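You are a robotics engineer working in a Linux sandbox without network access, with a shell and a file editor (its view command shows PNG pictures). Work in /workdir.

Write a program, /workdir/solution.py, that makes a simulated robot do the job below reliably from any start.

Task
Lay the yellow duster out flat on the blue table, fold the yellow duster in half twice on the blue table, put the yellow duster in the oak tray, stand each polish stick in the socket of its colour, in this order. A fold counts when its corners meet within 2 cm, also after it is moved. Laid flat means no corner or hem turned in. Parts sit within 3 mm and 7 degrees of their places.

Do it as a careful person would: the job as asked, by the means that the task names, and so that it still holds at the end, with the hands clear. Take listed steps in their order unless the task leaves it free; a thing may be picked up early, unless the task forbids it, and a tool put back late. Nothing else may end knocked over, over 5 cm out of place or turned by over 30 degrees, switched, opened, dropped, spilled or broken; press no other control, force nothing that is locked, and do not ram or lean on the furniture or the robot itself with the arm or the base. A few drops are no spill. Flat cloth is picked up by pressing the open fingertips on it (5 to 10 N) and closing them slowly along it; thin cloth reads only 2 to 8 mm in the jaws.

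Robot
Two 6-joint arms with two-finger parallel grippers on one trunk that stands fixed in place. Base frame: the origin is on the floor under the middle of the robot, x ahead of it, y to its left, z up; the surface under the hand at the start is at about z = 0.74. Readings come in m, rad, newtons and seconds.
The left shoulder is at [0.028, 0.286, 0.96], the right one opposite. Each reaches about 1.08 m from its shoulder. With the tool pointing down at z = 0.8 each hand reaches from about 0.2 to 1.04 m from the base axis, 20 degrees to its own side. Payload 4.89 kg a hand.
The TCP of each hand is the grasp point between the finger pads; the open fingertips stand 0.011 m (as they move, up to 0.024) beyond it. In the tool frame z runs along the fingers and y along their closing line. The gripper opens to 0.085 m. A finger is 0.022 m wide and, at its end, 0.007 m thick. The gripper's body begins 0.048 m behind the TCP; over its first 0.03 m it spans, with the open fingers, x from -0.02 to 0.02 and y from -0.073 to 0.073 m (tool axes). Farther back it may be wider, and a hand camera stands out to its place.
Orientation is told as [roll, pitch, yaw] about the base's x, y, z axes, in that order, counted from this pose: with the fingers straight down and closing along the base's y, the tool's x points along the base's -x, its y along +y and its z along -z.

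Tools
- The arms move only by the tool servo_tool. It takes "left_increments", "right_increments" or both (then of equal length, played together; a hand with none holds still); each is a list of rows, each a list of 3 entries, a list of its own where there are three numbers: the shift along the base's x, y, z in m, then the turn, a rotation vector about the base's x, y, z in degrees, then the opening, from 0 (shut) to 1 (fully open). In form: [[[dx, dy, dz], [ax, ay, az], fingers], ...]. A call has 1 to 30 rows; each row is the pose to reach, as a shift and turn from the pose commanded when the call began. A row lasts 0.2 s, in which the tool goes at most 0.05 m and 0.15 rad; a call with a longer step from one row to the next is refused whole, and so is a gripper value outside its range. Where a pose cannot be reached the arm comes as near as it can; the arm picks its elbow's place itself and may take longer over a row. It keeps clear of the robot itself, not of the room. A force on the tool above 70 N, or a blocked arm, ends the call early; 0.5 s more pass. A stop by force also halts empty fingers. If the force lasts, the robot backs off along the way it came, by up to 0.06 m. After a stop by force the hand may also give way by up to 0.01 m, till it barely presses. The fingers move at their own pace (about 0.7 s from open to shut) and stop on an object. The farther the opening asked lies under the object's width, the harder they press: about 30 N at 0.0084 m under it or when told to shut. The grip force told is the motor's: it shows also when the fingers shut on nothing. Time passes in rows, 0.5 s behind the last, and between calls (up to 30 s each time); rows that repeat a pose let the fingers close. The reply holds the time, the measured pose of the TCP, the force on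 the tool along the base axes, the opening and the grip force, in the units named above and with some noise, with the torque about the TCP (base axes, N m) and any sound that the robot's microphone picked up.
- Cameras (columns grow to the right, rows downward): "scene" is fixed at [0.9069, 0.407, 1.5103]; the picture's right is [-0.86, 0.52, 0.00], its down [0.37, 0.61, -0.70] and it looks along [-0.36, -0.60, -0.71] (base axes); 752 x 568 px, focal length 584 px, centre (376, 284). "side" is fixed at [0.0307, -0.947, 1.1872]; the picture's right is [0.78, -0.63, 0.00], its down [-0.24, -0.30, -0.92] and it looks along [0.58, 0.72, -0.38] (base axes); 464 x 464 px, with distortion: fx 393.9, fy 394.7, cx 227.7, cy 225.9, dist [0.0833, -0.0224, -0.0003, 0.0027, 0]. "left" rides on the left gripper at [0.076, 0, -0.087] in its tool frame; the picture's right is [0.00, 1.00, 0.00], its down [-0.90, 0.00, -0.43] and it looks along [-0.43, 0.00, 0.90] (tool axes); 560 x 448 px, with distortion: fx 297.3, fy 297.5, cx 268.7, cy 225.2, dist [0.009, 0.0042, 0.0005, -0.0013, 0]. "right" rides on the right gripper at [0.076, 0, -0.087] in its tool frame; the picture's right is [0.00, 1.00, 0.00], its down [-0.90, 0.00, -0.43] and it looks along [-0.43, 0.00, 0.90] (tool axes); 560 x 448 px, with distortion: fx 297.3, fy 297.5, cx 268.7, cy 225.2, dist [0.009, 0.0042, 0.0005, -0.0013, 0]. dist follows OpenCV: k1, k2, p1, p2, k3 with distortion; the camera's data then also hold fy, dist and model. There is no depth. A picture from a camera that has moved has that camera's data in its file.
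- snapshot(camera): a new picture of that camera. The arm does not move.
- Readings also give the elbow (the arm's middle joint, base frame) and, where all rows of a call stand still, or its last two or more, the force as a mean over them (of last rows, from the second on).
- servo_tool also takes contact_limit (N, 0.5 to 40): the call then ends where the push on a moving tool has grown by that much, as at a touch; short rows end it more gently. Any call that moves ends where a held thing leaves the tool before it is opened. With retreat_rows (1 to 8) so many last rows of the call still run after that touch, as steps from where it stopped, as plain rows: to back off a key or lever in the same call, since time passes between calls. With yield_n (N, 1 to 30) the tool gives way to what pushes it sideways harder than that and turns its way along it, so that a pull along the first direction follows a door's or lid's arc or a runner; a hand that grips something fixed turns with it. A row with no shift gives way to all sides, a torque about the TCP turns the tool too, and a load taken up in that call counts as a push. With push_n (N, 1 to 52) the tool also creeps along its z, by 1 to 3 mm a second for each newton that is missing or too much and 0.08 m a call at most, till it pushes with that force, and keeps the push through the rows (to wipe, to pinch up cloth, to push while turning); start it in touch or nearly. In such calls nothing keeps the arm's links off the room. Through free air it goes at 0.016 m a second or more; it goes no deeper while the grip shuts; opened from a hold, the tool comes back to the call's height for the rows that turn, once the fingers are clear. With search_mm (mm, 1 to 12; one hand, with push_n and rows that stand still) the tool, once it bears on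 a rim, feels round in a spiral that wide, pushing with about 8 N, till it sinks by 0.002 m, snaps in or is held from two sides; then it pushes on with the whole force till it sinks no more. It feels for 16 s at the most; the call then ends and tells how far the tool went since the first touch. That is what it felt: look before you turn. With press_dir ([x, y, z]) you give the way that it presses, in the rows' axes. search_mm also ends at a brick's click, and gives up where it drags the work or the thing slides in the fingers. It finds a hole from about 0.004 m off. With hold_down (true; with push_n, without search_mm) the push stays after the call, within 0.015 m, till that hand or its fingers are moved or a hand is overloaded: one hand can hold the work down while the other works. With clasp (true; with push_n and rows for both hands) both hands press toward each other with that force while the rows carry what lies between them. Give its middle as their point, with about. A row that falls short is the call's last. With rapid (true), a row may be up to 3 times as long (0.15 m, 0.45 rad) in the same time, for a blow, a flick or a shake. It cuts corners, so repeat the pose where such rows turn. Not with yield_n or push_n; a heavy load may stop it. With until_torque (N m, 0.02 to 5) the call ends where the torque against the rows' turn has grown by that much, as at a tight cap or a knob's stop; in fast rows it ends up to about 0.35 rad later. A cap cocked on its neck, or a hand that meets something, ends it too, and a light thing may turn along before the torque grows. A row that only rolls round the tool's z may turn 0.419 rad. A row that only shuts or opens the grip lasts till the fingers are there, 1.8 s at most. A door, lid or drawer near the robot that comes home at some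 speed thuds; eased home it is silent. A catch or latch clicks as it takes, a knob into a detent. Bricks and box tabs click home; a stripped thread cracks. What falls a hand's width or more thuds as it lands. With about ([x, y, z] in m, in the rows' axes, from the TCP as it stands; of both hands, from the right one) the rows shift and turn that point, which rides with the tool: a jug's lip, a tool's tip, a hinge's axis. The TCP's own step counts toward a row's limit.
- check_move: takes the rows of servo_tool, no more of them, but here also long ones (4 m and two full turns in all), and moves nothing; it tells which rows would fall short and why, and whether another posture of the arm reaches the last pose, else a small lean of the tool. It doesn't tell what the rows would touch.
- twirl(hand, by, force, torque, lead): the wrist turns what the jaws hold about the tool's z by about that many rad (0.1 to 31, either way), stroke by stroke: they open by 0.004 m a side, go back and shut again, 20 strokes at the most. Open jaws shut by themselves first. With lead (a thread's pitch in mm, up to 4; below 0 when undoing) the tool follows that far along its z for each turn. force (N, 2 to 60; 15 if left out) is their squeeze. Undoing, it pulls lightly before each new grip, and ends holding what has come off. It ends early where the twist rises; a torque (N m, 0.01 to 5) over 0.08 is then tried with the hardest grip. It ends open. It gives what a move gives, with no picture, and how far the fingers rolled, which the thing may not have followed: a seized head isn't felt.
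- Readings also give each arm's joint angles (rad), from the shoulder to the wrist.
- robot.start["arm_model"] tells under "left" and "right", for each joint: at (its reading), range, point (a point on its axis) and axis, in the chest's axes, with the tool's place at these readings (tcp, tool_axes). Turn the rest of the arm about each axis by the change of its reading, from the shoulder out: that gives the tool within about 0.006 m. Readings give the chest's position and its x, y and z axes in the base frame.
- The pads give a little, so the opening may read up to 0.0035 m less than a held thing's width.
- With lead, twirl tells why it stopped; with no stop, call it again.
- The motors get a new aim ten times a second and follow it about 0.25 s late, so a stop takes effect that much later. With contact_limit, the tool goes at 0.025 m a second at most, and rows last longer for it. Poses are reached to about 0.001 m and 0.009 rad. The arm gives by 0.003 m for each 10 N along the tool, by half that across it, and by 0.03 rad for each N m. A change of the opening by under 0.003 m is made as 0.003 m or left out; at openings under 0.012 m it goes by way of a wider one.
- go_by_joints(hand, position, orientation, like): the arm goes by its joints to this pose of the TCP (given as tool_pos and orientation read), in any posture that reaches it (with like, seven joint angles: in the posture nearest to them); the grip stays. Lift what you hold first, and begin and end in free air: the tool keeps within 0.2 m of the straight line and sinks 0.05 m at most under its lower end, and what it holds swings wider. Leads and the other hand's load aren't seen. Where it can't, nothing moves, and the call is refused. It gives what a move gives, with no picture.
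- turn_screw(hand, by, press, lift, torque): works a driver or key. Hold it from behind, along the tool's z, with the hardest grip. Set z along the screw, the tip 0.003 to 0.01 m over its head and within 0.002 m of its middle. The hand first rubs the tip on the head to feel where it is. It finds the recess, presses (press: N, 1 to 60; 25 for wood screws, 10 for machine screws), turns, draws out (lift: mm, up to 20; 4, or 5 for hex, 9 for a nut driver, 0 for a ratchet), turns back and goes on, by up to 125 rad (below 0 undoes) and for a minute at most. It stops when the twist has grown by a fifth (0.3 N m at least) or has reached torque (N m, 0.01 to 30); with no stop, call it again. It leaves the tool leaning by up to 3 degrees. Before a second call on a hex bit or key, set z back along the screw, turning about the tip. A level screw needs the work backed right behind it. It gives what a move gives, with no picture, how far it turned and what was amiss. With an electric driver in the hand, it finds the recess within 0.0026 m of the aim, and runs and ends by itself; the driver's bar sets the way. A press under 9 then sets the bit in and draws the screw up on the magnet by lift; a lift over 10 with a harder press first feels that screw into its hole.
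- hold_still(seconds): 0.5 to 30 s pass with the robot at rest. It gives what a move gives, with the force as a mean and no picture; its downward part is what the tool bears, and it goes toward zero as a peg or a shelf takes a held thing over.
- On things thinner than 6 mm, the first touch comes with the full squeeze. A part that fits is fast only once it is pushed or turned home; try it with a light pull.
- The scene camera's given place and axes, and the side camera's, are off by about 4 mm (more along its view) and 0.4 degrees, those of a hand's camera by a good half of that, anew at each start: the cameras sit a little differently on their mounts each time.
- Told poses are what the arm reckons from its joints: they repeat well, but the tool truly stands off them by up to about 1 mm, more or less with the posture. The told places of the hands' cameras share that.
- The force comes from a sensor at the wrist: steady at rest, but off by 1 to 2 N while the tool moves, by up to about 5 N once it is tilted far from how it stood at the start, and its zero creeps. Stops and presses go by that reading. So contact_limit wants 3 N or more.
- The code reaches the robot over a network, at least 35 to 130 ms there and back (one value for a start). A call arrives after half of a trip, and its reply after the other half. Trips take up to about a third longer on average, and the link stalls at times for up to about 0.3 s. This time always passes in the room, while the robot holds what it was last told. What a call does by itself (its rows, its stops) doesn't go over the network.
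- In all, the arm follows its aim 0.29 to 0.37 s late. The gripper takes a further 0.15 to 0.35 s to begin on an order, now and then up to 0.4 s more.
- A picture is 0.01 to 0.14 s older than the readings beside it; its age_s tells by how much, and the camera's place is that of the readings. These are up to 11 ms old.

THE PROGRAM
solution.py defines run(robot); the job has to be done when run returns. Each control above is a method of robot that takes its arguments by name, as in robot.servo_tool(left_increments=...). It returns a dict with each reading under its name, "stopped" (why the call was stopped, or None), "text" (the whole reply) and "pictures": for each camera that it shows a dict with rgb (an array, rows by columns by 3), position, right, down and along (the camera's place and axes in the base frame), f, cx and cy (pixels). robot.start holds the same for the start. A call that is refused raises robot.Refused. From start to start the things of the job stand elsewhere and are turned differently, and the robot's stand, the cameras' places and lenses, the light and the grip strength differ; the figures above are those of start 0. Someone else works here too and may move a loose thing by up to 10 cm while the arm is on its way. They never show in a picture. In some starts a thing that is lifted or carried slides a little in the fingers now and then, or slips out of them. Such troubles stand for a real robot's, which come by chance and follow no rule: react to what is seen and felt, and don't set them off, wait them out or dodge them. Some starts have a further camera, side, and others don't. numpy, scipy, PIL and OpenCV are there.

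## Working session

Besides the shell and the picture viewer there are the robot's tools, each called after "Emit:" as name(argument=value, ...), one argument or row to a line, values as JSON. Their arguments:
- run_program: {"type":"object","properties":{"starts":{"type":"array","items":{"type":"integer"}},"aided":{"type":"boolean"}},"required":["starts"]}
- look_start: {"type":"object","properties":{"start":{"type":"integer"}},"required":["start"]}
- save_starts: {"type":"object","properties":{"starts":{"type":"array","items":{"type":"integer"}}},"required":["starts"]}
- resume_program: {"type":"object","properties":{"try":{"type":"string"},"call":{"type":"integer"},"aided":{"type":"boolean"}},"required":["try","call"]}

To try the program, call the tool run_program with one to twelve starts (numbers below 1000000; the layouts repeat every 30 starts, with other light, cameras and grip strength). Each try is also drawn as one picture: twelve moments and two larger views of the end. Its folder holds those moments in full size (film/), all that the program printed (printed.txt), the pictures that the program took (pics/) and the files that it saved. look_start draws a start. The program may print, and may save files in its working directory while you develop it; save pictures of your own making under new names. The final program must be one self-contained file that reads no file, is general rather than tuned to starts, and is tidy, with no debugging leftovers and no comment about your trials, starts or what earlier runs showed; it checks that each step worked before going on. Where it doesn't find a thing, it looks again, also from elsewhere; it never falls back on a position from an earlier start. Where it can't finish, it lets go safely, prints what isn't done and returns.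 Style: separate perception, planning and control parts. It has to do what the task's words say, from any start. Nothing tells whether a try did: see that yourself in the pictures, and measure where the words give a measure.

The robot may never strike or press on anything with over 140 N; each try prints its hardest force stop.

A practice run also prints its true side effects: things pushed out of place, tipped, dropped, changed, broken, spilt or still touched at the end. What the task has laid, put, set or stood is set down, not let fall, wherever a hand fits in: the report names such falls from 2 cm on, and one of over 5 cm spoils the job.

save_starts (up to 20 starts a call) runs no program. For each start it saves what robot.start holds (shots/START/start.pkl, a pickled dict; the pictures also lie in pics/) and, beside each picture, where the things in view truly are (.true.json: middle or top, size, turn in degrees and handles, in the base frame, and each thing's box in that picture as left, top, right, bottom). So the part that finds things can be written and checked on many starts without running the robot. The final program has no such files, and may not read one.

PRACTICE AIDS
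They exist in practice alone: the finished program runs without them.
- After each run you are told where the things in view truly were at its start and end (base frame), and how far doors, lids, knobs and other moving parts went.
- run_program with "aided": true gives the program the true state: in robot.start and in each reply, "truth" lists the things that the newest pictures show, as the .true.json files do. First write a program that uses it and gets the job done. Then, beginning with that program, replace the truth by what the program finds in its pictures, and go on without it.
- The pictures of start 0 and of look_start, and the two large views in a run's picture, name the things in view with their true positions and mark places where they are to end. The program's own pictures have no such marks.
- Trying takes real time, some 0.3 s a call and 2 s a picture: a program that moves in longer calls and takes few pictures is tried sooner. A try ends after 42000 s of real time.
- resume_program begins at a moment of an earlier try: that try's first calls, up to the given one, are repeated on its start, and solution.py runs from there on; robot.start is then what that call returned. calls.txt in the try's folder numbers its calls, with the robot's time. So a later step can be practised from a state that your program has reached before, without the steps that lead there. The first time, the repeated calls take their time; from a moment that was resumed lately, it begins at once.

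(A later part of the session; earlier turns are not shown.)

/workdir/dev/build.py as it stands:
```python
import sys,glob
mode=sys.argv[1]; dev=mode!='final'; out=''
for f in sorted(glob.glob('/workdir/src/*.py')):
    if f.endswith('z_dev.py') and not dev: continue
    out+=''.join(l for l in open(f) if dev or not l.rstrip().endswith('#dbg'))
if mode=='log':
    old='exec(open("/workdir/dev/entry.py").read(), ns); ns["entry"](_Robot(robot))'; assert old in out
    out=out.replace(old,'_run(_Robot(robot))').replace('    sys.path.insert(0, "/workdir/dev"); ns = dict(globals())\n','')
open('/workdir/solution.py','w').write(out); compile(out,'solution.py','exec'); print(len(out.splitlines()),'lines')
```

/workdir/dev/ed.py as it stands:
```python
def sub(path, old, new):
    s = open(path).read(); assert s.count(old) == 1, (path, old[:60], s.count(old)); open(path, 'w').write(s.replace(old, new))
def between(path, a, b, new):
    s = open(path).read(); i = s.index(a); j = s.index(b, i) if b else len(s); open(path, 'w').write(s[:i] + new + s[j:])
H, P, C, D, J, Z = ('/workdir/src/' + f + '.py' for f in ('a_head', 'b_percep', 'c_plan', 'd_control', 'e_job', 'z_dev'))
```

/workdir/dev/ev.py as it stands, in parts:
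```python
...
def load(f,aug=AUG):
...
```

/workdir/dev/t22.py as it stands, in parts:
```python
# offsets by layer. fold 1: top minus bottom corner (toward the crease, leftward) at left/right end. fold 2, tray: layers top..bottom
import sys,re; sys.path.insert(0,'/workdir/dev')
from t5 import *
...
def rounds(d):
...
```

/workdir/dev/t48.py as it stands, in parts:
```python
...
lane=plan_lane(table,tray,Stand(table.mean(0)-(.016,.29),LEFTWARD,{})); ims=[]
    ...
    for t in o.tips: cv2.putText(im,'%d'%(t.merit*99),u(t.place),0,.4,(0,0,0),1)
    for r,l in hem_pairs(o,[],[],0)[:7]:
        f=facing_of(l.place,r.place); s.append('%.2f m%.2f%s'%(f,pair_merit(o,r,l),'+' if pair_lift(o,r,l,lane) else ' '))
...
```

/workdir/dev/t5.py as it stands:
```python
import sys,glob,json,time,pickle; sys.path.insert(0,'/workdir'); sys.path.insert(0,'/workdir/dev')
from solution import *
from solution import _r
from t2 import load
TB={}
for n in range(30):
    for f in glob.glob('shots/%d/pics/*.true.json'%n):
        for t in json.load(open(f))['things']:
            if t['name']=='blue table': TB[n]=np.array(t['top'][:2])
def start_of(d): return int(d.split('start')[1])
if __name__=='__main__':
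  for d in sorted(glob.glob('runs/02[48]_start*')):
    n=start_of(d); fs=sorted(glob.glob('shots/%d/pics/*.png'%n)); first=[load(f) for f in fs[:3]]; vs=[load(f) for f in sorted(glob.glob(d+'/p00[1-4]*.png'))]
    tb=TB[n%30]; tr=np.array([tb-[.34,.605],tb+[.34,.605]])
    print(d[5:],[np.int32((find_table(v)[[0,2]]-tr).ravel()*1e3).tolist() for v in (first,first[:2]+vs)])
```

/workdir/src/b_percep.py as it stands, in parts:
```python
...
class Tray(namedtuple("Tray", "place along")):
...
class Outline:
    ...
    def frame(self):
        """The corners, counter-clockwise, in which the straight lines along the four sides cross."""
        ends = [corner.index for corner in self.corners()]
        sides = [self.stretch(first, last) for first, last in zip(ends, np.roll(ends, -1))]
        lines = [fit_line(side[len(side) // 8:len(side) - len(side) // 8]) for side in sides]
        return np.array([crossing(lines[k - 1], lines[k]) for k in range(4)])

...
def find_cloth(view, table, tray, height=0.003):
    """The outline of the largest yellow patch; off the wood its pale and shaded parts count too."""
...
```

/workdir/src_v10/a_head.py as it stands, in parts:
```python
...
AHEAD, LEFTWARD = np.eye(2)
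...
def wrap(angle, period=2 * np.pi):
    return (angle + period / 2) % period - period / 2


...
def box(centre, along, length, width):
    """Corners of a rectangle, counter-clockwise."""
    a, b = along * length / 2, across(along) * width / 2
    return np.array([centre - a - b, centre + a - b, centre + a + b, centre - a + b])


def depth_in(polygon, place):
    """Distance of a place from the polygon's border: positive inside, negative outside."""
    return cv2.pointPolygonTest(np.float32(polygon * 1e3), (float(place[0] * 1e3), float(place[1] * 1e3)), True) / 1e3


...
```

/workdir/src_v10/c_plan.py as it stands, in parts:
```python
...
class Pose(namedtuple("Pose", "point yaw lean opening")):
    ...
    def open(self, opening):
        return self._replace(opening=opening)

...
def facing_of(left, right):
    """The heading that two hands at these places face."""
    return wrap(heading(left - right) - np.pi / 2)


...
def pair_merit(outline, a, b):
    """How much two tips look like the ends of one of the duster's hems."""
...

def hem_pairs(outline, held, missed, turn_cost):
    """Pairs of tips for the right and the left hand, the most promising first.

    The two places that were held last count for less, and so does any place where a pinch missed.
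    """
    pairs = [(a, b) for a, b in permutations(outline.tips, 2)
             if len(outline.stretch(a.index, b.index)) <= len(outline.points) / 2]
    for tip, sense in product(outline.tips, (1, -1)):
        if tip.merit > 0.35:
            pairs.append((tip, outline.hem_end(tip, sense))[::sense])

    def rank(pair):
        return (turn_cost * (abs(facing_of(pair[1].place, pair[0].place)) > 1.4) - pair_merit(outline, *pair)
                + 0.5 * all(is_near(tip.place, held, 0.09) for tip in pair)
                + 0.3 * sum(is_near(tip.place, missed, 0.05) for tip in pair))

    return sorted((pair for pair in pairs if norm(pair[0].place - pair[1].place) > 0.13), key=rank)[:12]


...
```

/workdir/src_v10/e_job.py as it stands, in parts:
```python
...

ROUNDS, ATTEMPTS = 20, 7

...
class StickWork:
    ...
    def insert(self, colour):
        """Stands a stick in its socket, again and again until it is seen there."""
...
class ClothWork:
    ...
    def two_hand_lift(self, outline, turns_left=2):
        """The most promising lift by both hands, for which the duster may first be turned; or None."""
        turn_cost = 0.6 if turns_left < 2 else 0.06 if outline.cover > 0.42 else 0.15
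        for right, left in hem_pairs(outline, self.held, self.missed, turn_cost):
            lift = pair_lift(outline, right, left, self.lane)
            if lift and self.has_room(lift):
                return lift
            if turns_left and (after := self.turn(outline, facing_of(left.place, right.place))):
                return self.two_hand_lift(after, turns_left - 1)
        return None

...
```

View /workdir/v/a.jpg

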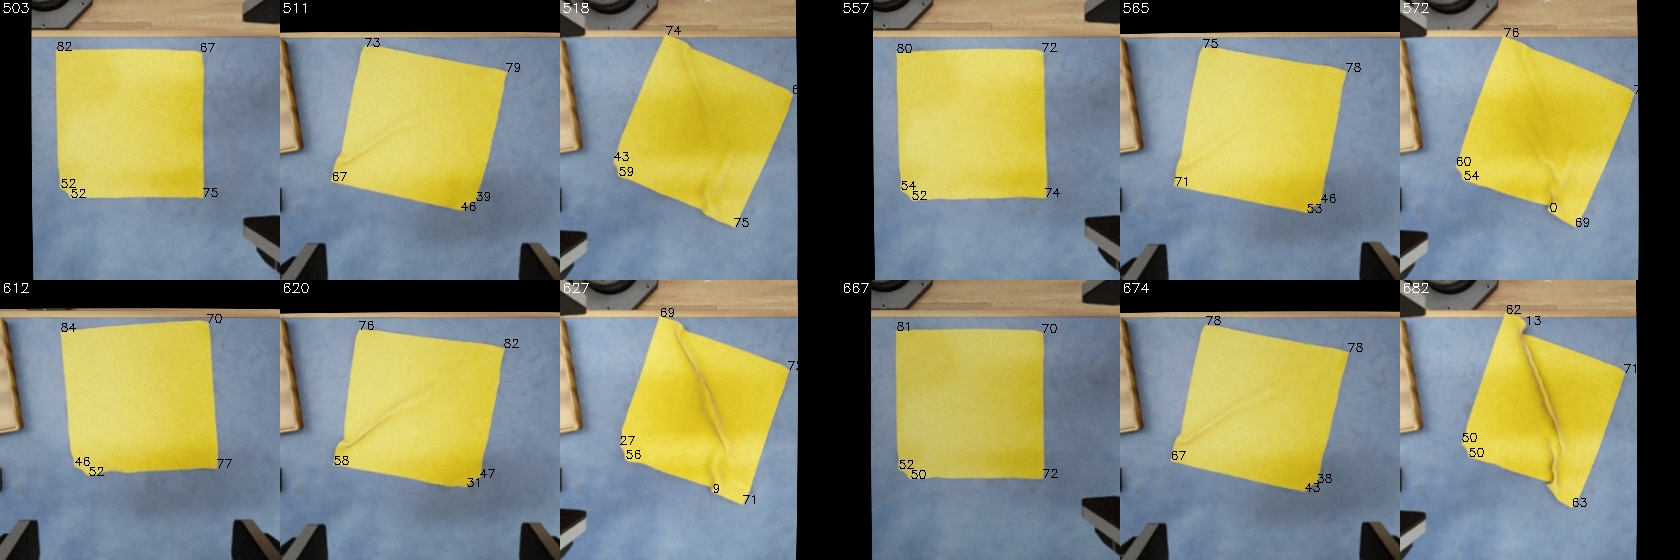

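```bash
cd /workdir && python3 - <<'EOF'
import sys; sys.path.insert(0,'/workdir/dev')
from ed import *
sub(C,'def hem_pairs(outline, held, missed, turn_cost):','def hem_pairs(outline, lane, held, missed, turn_cost):')
sub(C,'''        return (turn_cost * (abs(facing_of(pair[1].place, pair[0].place)) > 1.4) - pair_merit(outline, *pair)
''','''        angle = wrap(lane.facing - facing_of(pair[1].place, pair[0].place))
        return (turn_cost * (abs(angle) > 1.4) - pair_merit(outline, *pair)
''')
sub(J,'hem_pairs(outline, self.held','hem_pairs(outline, self.lane, self.held')
sub(J,'ROUNDS, ATTEMPTS = 20, 7','ROUNDS, ATTEMPTS = 30, 7')
sub('/workdir/dev/t48.py','hem_pairs(o,[],[],0)[:7]','hem_pairs(o,lane,[],[],.6)[:4]')
EOF
python3 dev/t48.py runs/088_start332 511 565 620 674 730 783 841 896 336 | head -9; cat > dev/t49.py <<'EOF'
# how far the hems of accepted flat outlines leave their straight lines
import sys; sys.path.insert(0,'/workdir/dev')
from t22 import *
from multiprocessing import Pool
def dent(ol): return max(depth_in(ol.frame(),p) for p in ol.points[::2])
def job(d):
    R=[]; table=box(TB[start_of(d)%30]+[.006,0],AHEAD,.668,1.21)
    for P,T,sec in rounds(d):
        if 'flat' in P:
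            f=glob.glob(d+'/p%03d*.png'%P['flat'])[0]; ol=find_cloth(load(f),table,Tray(np.array([2,2.]),AHEAD)); fr=ol.frame()
            t=[t for t in json.load(open(f[:-3]+'json'))['truth'] if t['name']=='yellow duster'][0]
            R.append((round(max(depth_in(fr,p) for p in ol.points)*1e3,1),round(t['lies_open']*100),round((t['top_z']-.74)*1e3)))
    return R
if __name__=='__main__':
    print(' '.join('%.1f/%d/%d'%r for r in sorted(sum(Pool(4).map(job,[x for r in sys.argv[1:] for x in sorted(glob.glob('runs/%s_start*'%r))]),[]))))
    ol=find_cloth(load(glob.glob('runs/088_start332/pics/281_*t.png')[0]),box(TB[2]+[.006,0],AHEAD,.668,1.21),Tray(np.array([2,2.]),AHEAD)); fr=ol.frame(); print('332:281',max(depth_in(fr,p) for p in ol.points))
EOF
python3 dev/build.py dev; python3 dev/t49.py 074 081 082
```

```text
511 -1.81 m1.60  | -1.81 m1.56  | -1.81 m1.56  | 2.96 m1.85 
565 -1.77 m1.68  | -1.78 m1.68  | -1.77 m1.68  | -0.21 m1.40+
620 -1.76 m1.44  | 3.02 m2.00  | 3.02 m1.94  | 3.01 m1.92 
674 -1.82 m1.70  | -1.82 m1.70  | -1.82 m1.70  | 2.95 m1.92 
730 -1.77 m1.61  | -1.78 m1.59  | -0.10 m1.19  | -0.10 m1.19 
783 -1.68 m1.85  | -1.67 m1.85  | -1.69 m1.82  | -0.13 m1.68 
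841 2.54 m1.77  | 2.52 m1.77  | 0.85 m1.72  | 2.51 m1.69 
896 0.70 m1.45  | -2.18 m1.72  | 2.53 m1.70  | -2.17 m1.68 
336 -1.78 m1.37  | -1.77 m1.34  | -1.76 m1.31  | -0.19 m0.96 
2113 lines
2.6/100/9 2.9/100/9 3.0/100/9 3.1/100/6 3.1/100/14 3.2/100/10 3.3/100/14 3.4/100/6 3.4/100/12 3.5/100/7 3.5/100/7 3.6/100/8 3.7/99/12 3.8/99/10 3.9/100/7 3.9/100/7 3.9/100/11 4.0/99/9 4.1/100/6 4.1/100/10 4.2/99/17 4.4/100/7 4.4/100/8 4.4/100/10 4.5/99/10 4.5/99/15 4.5/100/5 4.5/100/10 4.6/100/7 4.7/99/13 4.7/100/8 4.7/100/9 4.9/99/8 4.9/100/6 4.9/100/6 4.9/100/11 5.0/99/10 5.0/100/18 5.1/100/8 5.2/100/12 5.4/100/13 5.5/100/6 5.5/100/8 5.5/100/11 5.5/100/11 5.7/100/6 5.8/100/7 6.1/98/10 6.2/99/19
332:281 0.0076370249126753295
```

```bash
cd /workdir && ls && wc -l src/*.py && cat dev/build.py
```

```text
dev
pics
runs
shots
solution.py
solution_v10.py
solution_v9.py
src
src_v10
src_v2
src_v3
src_v4
src_v5
src_v6
src_v7
src_v8
src_v9
start0
v
   117 src/a_head.py
   480 src/b_percep.py
   640 src/c_plan.py
   232 src/d_control.py
   586 src/e_job.py
    58 src/z_dev.py
  2113 total
import sys,glob
mode=sys.argv[1]; dev=mode!='final'; out=''
for f in sorted(glob.glob('/workdir/src/*.py')):
    if f.endswith('z_dev.py') and not dev: continue
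    out+=''.join(l for l in open(f) if dev or not l.rstrip().endswith('#dbg'))
if mode=='log':
    old='exec(open("/workdir/dev/entry.py").read(), ns); ns["entry"](_Robot(robot))'; assert old in out
    out=out.replace(old,'_run(_Robot(robot))').replace('    sys.path.insert(0, "/workdir/dev"); ns = dict(globals())\n','')
open('/workdir/solution.py','w').write(out); compile(out,'solution.py','exec'); print(len(out.splitlines()),'lines')
```

```bash
cd /workdir && diff -r src src_v10 | head -80; cat dev/ed.py
```

```text
diff -r src/c_plan.py src_v10/c_plan.py
277c277
< def hem_pairs(outline, lane, held, missed, turn_cost):
---
> def hem_pairs(outline, held, missed, turn_cost):
289,290c289
<         angle = wrap(lane.facing - facing_of(pair[1].place, pair[0].place))
<         return (turn_cost * (abs(angle) > 1.4) - pair_merit(outline, *pair)
---
>         return (turn_cost * (abs(facing_of(pair[1].place, pair[0].place)) > 1.4) - pair_merit(outline, *pair)
diff -r src/e_job.py src_v10/e_job.py
6c6
< ROUNDS, ATTEMPTS = 30, 7
---
> ROUNDS, ATTEMPTS = 20, 7
417c417
<         for right, left in hem_pairs(outline, self.lane, self.held, self.missed, turn_cost):
---
>         for right, left in hem_pairs(outline, self.held, self.missed, turn_cost):
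def sub(path, old, new):
    s = open(path).read(); assert s.count(old) == 1, (path, old[:60], s.count(old)); open(path, 'w').write(s.replace(old, new))
def between(path, a, b, new):
    s = open(path).read(); i = s.index(a); j = s.index(b, i) if b else len(s); open(path, 'w').write(s[:i] + new + s[j:])
H, P, C, D, J, Z = ('/workdir/src/' + f + '.py' for f in ('a_head', 'b_percep', 'c_plan', 'd_control', 'e_job', 'z_dev'))
```

```bash
cd /workdir && python3 dev/build.py final && awk 'length>120' solution.py | wc -l; grep -n "log(\|dbg\|open(" solution.py; sed -n 1,330p solution.py
```

```text
2019 lines
0
202:    by_difference, by_ratio = (rgb - nearby) @ (-2, 1.3, 0.9), 55 * np.log(rgb / nearby) @ (-2, 1.3, 1.2)
210:    warmth = np.log(r / b * usual[2] / usual[0])
239:        self.shade = np.log(np.float32(picture["rgb"][..., :2]).sum(-1) + 8)
240:        self.strength = {"white": 100 * np.log(rgb.min(-1) / TABLE_COLOUR[0]) + 20 * (seen.min(-1) > 250),
629:    def open(self, opening):
940:    shut = {hand: pose.moved(holds[hand].still * PINCH_OPENING / 2).open(0) for hand, pose in poses.items()}
986:                              turned(spot - middle, angle * share), 0, facing + angle * share).open(DRAG_OPENING)
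1096:        pinch = clamp.pose(spots[0], 0, facing).open(DEEP_OPENING)
1097:        clamps = [clamp.pose(spot, CLAMP_HEIGHT, facing).open(CREASE_OPENING) for spot in spots[1:]]
1350:        return self.play({hand: [self.pose(hand).open(opening)] for hand in hands})
1369:            if not self.play({hand: [self.pose(hand).moved(hold.still * (wide - w) / 2).open(w) for w in openings]
1375:                    self.play({hand: [self.pose(hand).open(w) for w in (self.width(hand) + 0.0035, 0, 0)]}, push_n=push)
1381:            if not self.play({hand: [self.pose(hand).open(w) for w in closing_steps(self.width(hand))]}):
1390:        way = [held.at(held.point, RIDGE_HEIGHT).open(0.016), pose.at(pose.point, RIDGE_HEIGHT), pose]
1400:        rows = [pose.open(later.opening) for pose, later in zip(closing, closing[1:])]
1635:        self.arms.move({hand: [pose.open(0) for pose in way]}, 0.15)
1641:        self.arms.move({hand: [pose.open(0).moved(rise=-0.008)]}, contact_limit=4)
1760:                            [socket_look_pose(hand, place, yaw).open(FULL_OPENING) for yaw in half_turn(hand, place)])
1795:        self.arms.play({hand: [pose.moved(direction * w / 2, np.sin(norm(pose.lean)) * w / 2).open(w)
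"""Lay out and fold a duster, put it in its tray, and stand four polish sticks in their sockets.

Perception turns pictures into places and outlines on the table, planning chooses holds and paths,
control moves the arms, and Job takes the steps in their order and checks each one.
All lengths are in metres, all places in the base frame.
"""
from collections import namedtuple
from itertools import permutations, product

import cv2
import numpy as np
from scipy.optimize import minimize
from scipy.spatial.transform import Rotation

# The things of the job
TABLE_Z, TABLE_COLOUR = 0.74, np.array([116.0, 129.0, 149.0])
CLOTH_SIDE = 0.295
TRAY_SIDE, TRAY_HEIGHT, TRAY_FLOOR = 0.22, 0.028, 0.005
STICK_RADIUS, STICK_LENGTH = 0.013, 0.06
SOCKET_RADIUS, SOCKET_PITCH, SOCKET_FLOOR, SOCKET_TOP = 0.0195, 0.048, 0.008, 0.028
COLOURS = ("red", "white", "green", "blue")

# The robot
HANDS = ("left", "right")
SIDE = {"left": 1, "right": -1}
SHOULDER = {"left": np.array([0.06, 0.42, 0.96]), "right": np.array([0.06, -0.42, 0.96])}
UPPER_ARM, FOREARM, WRIST_OFFSET, WRIST_LINK, TOOL_LENGTH, WRIST_RANGE = 0.425, 0.392, 0.134, 0.1, 0.242, 2.9
FULL_OPENING, FINGER_WIDTH, FINGER_THICKNESS, SHUT_TIPS = 0.085, 0.022, 0.007, 0.024
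CAMERA_PLACE = np.array([0.076, 0.0, -0.087])
CLEAR_SIGHT = np.array([-0.174, 0.0, 0.985])        # middle of what a hand camera sees past the fingers
TOOL_DOWN = np.diag([-1.0, 1.0, -1.0])
UP = np.array([0.0, 0.0, 1.0])
AHEAD, LEFTWARD = np.eye(2)


class Trouble(Exception):
    """A step cannot be finished."""


# ---------------------------------------------------------------------------------------------
# Geometry
# ---------------------------------------------------------------------------------------------

def norm(v):
    return np.linalg.norm(v, axis=-1)


def unit(v):
    return np.asarray(v, float) / np.maximum(norm(v), 1e-9)[..., None]


def across(v):
    """The plane vector v turned left by a right angle."""
    return np.array([-v[1], v[0]])


def heading(v):
    return np.arctan2(v[1], v[0])


def toward(angle):
    return np.array([np.cos(angle), np.sin(angle)])


def wrap(angle, period=2 * np.pi):
    return (angle + period / 2) % period - period / 2


def flat(v):
    return np.array([v[0], v[1], 0.0])


def above(place, height):
    """The point that lies this high over a place on the table."""
    return np.array([place[0], place[1], TABLE_Z + height])


def turn(axis, angle):
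    return Rotation.from_rotvec(unit(axis) * angle).as_matrix()


def turned(v, angle):
    """The plane vector v turned left by an angle."""
    return v * np.cos(angle) + across(v) * np.sin(angle)


def box(centre, along, length, width):
    """Corners of a rectangle, counter-clockwise."""
    a, b = along * length / 2, across(along) * width / 2
    return np.array([centre - a - b, centre + a - b, centre + a + b, centre - a + b])


def depth_in(polygon, place):
    """Distance of a place from the polygon's border: positive inside, negative outside."""
    return cv2.pointPolygonTest(np.float32(polygon * 1e3), (float(place[0] * 1e3), float(place[1] * 1e3)), True) / 1e3


def area_of(polygon):
    return cv2.contourArea(np.float32(polygon))


def gap_to_segment(points, a, b):
    share = np.clip((points - a) @ (b - a) / max((b - a) @ (b - a), 1e-12), 0, 1)
    return norm(points - a - np.multiply.outer(share, b - a))


def fit_line(points):
    """A point on the best line through the points, and its direction from the first to the last."""
    middle = points.mean(0)
    direction = np.linalg.svd(points - middle, full_matrices=False)[2][0]
    return middle, direction if direction @ (points[-1] - points[0]) >= 0 else -direction


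def crossing(line, other):
    (p, u), (q, v) = line, other
    return p + u * np.linalg.lstsq(np.c_[u, -v], q - p, rcond=None)[0][0]


# ---------------------------------------------------------------------------------------------
# Perception
# ---------------------------------------------------------------------------------------------

Stick = namedtuple("Stick", "place axis fit")                   # axis is None while it stands upright
Socket = namedtuple("Socket", "place fit filled")
Tip = namedtuple("Tip", "index place angle sides bluntness merit")

# Sheen brings white and blue close to the colours round them, so their masks are cut at several strengths.
LEVELS = {"white": (-100, -15, 10, 30, 45, 60), "blue": (6, 16, 26, 40)}


class Tray(namedtuple("Tray", "place along")):
    def border(self, margin=0.0):
        return box(self.place, self.along, TRAY_SIDE + 2 * margin, TRAY_SIDE + 2 * margin)


class Stand(namedtuple("Stand", "place along sockets")):
    def border(self, margin=0.0):
        return box(self.place, self.along, 4 * SOCKET_PITCH + 2 * margin, SOCKET_PITCH + 2 * margin)

    def moved_to(self, colour, place):
        """The stand shifted so that the socket of this colour is at the place."""
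        shift = place - self.sockets[colour]
        return Stand(self.place + shift, self.along, {name: socket + shift for name, socket in self.sockets.items()})


class Grid:
    """A square raster on the table; rows run along x and columns along y."""

    def __init__(self, centre, half, step):
        self.start, self.step = np.asarray(centre, float) - half, step
        ticks = np.arange(round(2 * half / step)) * step
        self.places = np.stack(np.meshgrid(ticks, ticks, indexing="ij"), -1) + self.start

    def fill(self, polygon):
        mask = np.zeros(self.places.shape[:2], np.uint8)
        cv2.fillPoly(mask, [np.int32(np.round((polygon - self.start) / self.step))[:, ::-1].copy()], 1)
        return mask > 0

    def borders(self, mask):
        """Outlines of the mask's patches, the largest first."""
        return [c[:, 0, ::-1] * self.step + self.start for c in sorted(pixel_borders(mask), key=cv2.contourArea)[::-1]]


def pixel_borders(mask):
    return cv2.findContours(np.uint8(mask), cv2.RETR_EXTERNAL, cv2.CHAIN_APPROX_NONE)[0]


def disc(radius):
    return cv2.getStructuringElement(cv2.MORPH_ELLIPSE, (2 * radius + 1, 2 * radius + 1))


def opened(mask, radius):
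    return cv2.morphologyEx(np.uint8(mask), cv2.MORPH_OPEN, disc(radius)) > 0


def closed(mask, radius):
    return cv2.morphologyEx(np.uint8(mask), cv2.MORPH_CLOSE, disc(radius)) > 0


def grown(mask, radius):
    return cv2.dilate(np.uint8(mask), disc(radius)) > 0


def table_in(rgb, coolness=1.06):
    """The mask of the bluish pixels, and their usual colour, which is the table's."""
    r, g, b = np.moveaxis(rgb, -1, 0)
    table = (b > coolness * r) & (b > g) & (b > 45)
    return table, np.median(rgb[table], 0) if table.sum() > 500 else TABLE_COLOUR


def balanced(rgb):
    """The picture with most of its colour cast and exposure taken out; not all, since sheen pales the table too."""
    return rgb * np.float32(TABLE_COLOUR / table_in(rgb, 1.02)[1]) ** 0.75


def blueness(rgb):
    """How much bluer than the table round it each pixel is: by difference if it is light, by ratio if it is dark."""
    table, usual = table_in(rgb)
    small = cv2.resize(np.where(table[..., None], rgb, np.float32(usual)), None, fx=0.25, fy=0.25,
                       interpolation=cv2.INTER_AREA)
    nearby = cv2.resize(cv2.medianBlur(np.uint8(np.clip(small, 1, 255)), 41), table.shape[::-1])
    by_difference, by_ratio = (rgb - nearby) @ (-2, 1.3, 0.9), 55 * np.log(rgb / nearby) @ (-2, 1.3, 1.2)
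    return np.where((rgb[..., 2:] > (1.15, 0.92) * rgb[..., :2]).all(-1), np.maximum(by_difference, by_ratio), -100)


def sort_colours(rgb, strength):
    """Masks by colour; pale ones are judged against the table's own blue."""
    r, g, b = np.moveaxis(rgb, -1, 0)
    table, usual = table_in(rgb)
    warmth = np.log(r / b * usual[2] / usual[0])
    red = (r > 1.25 * g) & (g - b < 0.33 * (r - b)) & (r > 45)
    green = (g > 1.08 * r) & (g > 1.15 * b) & (g > 25)
    warm = (warmth > 0.56) & (r > 40) & ~red & ~green
    pale = (warmth > 0.17) & (r > 0.95 * b) | (warmth > 0.27) | (strength["white"] > 56)
    return {"table": table, "red": red, "green": green, "warm": warm, "blue": strength["blue"] > LEVELS["blue"][0],
            "white": pale & ~warm & (r < 1.2 * g) & (g > 0.68 * usual[1]) & ~green,
            "yellow": warm & (g > 0.72 * r) & (g - b > np.where(b < 0.62 * g, 0.72, 0.9) * (r - b)) & (b < 0.69 * g)}


class View:
    """One picture, its camera model and its colour masks.

    offset corrects the camera's told place along the picture's right and down;
    fingers says that it is a hand camera, whose lower corners show the gripper.
    """

    def __init__(self, picture, offset=(0.0, 0.0), fingers=False):
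        u, _, vt = np.linalg.svd(np.array([picture["right"], picture["down"], picture["along"]], float))
        self.axes = u @ vt
        self.origin = np.array(picture["position"], float) + np.array(offset) @ self.axes[:2]
        f, cx, cy = picture["f"], picture["cx"], picture["cy"]
        self.matrix = np.array([[f, 0, cx], [0, picture.get("fy", f), cy], [0, 0, 1]], float)
        self.distortion = np.array(picture.get("dist", np.zeros(5)), float)
        rows, columns = np.indices(picture["rgb"].shape[:2])
        gripper = ((rows > cy + 0.11 * f) & (abs(columns - cx) > 0.27 * f)) | (rows > cy + 0.6 * f)
        self.clear = np.pad(~(gripper & fingers)[2:-2, 2:-2], 2)
        seen = cv2.GaussianBlur(np.float32(picture["rgb"]), (0, 0), 0.8) + 4
        rgb = balanced(seen)
        self.shade = np.log(np.float32(picture["rgb"][..., :2]).sum(-1) + 8)
        self.strength = {"white": 100 * np.log(rgb.min(-1) / TABLE_COLOUR[0]) + 20 * (seen.min(-1) > 250),
                         "blue": blueness(rgb)}
        masks = sort_colours(rgb, self.strength)
        self.masks = {colour: mask & self.clear for colour, mask in masks.items()}

    def project(self, points):
        c = (np.asarray(points, float) - self.origin) @ self.axes.T
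        x, y = (c[..., i] / np.maximum(c[..., 2], 1e-3) for i in (0, 1))
        k1, k2, p1, p2, k3 = self.distortion
        rr = np.minimum(x * x + y * y, 2.5)
        gain = 1 + rr * (k1 + rr * (k2 + rr * k3))
        bent = np.stack([x * gain + 2 * p1 * x * y + p2 * (rr + 2 * x * x),
                         y * gain + 2 * p2 * x * y + p1 * (rr + 2 * y * y)], -1)
        return bent * np.diag(self.matrix)[:2] + self.matrix[:2, 2]

    def place_of(self, pixel, height):
        """Where the pixel's ray is this high over the table."""
        x, y = cv2.undistortPoints(np.float64(pixel).reshape(1, 1, 2), self.matrix, self.distortion).ravel()
        ray = np.array([x, y, 1]) @ self.axes
        return (self.origin + ray * (TABLE_Z + height - self.origin[2]) / min(ray[2], -1e-3))[:2]

    def slant(self, place):
        """How far the line of sight to a place runs sideways for each metre that it falls."""
        return (place - self.origin[:2]) / (self.origin[2] - TABLE_Z)

    def on_grid(self, image, grid, height):
        """An image of this view laid onto the grid, for things at this height."""
        points = np.dstack([grid.places, np.full(grid.places.shape[:2], TABLE_Z + height)])
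        pixels = np.float32(np.clip(self.project(points), -10, 5000))
        return cv2.remap(np.float32(image), pixels[..., 0], pixels[..., 1], cv2.INTER_LINEAR)

    def from_above(self, mask, grid, height=0.0):
        return self.on_grid(mask, grid, height) > 0.5

    def silhouette(self, points):
        """The mask of the pixels that a convex body covers."""
        hull = cv2.convexHull(np.int32(np.clip(np.round(self.project(points)), -5000, 5000)))
        in_front = ((points - self.origin) @ self.axes[2]).min() > 0.03
        return cv2.fillConvexPoly(np.zeros(self.clear.shape, np.uint8), hull, int(in_front)) > 0


def camera_offset(views, places):
    """The error of a hand camera's place, from where two of its views put the same thing."""
    shifts = [view.axes[:2, :2] + np.outer(view.axes[:2, 2], view.slant(place)) for view, place in zip(views, places)]
    return np.linalg.solve((shifts[0] - shifts[1]).T, places[1] - places[0])


def parallax_height(views, places):
    """How high a point is that two views put at these places on the table."""
    spread = views[1].slant(places[1]) - views[0].slant(places[0])
    return (places[1] - places[0]) @ spread / (spread @ spread)


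# Table, tray, stand and sticks

def find_table(views):
    """The rectangle of the blue top, as far as the views show it."""
    grid = Grid((0.8, 0.0), 1.2, 0.005)
    borders = grid.borders(np.any([opened(view.from_above(view.masks["table"], grid), 5) for view in views], 0))
    if not borders or area_of(borders[0]) < 0.05:
        return None
    top, limits = grid.fill(borders[0]), []
    for lines in (top.T, top):
        lines = lines[lines.sum(1) > 20]
        limits.append((np.percentile(lines.argmax(1), 15), len(top) - 1 - np.percentile(lines[:, ::-1].argmax(1), 15)))
    low, high = np.array(limits).T * grid.step + grid.start
    return box((low + high) / 2, AHEAD, *(high - low))


def find_tray(view, table):
    """The wooden square on the table, or None if the view does not show all of it."""
    grid = Grid(table.mean(0), 0.7, 0.002)
    warm, pale, yellow = (view.from_above(view.masks[name], grid, TRAY_HEIGHT) & grid.fill(table)
                          for name in ("warm", "white", "yellow"))
    for wood in (warm, warm | opened(pale, 4)):         # in strong light parts of it are nearly white
        for patch in filter(lambda border: area_of(border) > 0.04, grid.borders(closed(wood, 1))):
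            for border in grid.borders(opened(grid.fill(patch), 18)):
                centre, size, angle = cv2.minAreaRect(np.float32(border))
                square = max(abs(np.array(size) - TRAY_SIDE)) < 0.018 and area_of(border) > 0.88 * size[0] * size[1]
                if square and yellow[grid.fill(border)].mean() < 0.7:
                    return Tray(np.array(centre, float), toward(wrap(np.radians(angle), np.pi / 2)))
    return None


RIM = np.array([toward(angle) for angle in np.arange(20) * np.pi / 10])


def upright_cylinder(place, radius, low, high):
    return np.array([above(place + radius * spoke, height) for height in (low, high) for spoke in RIM])
```

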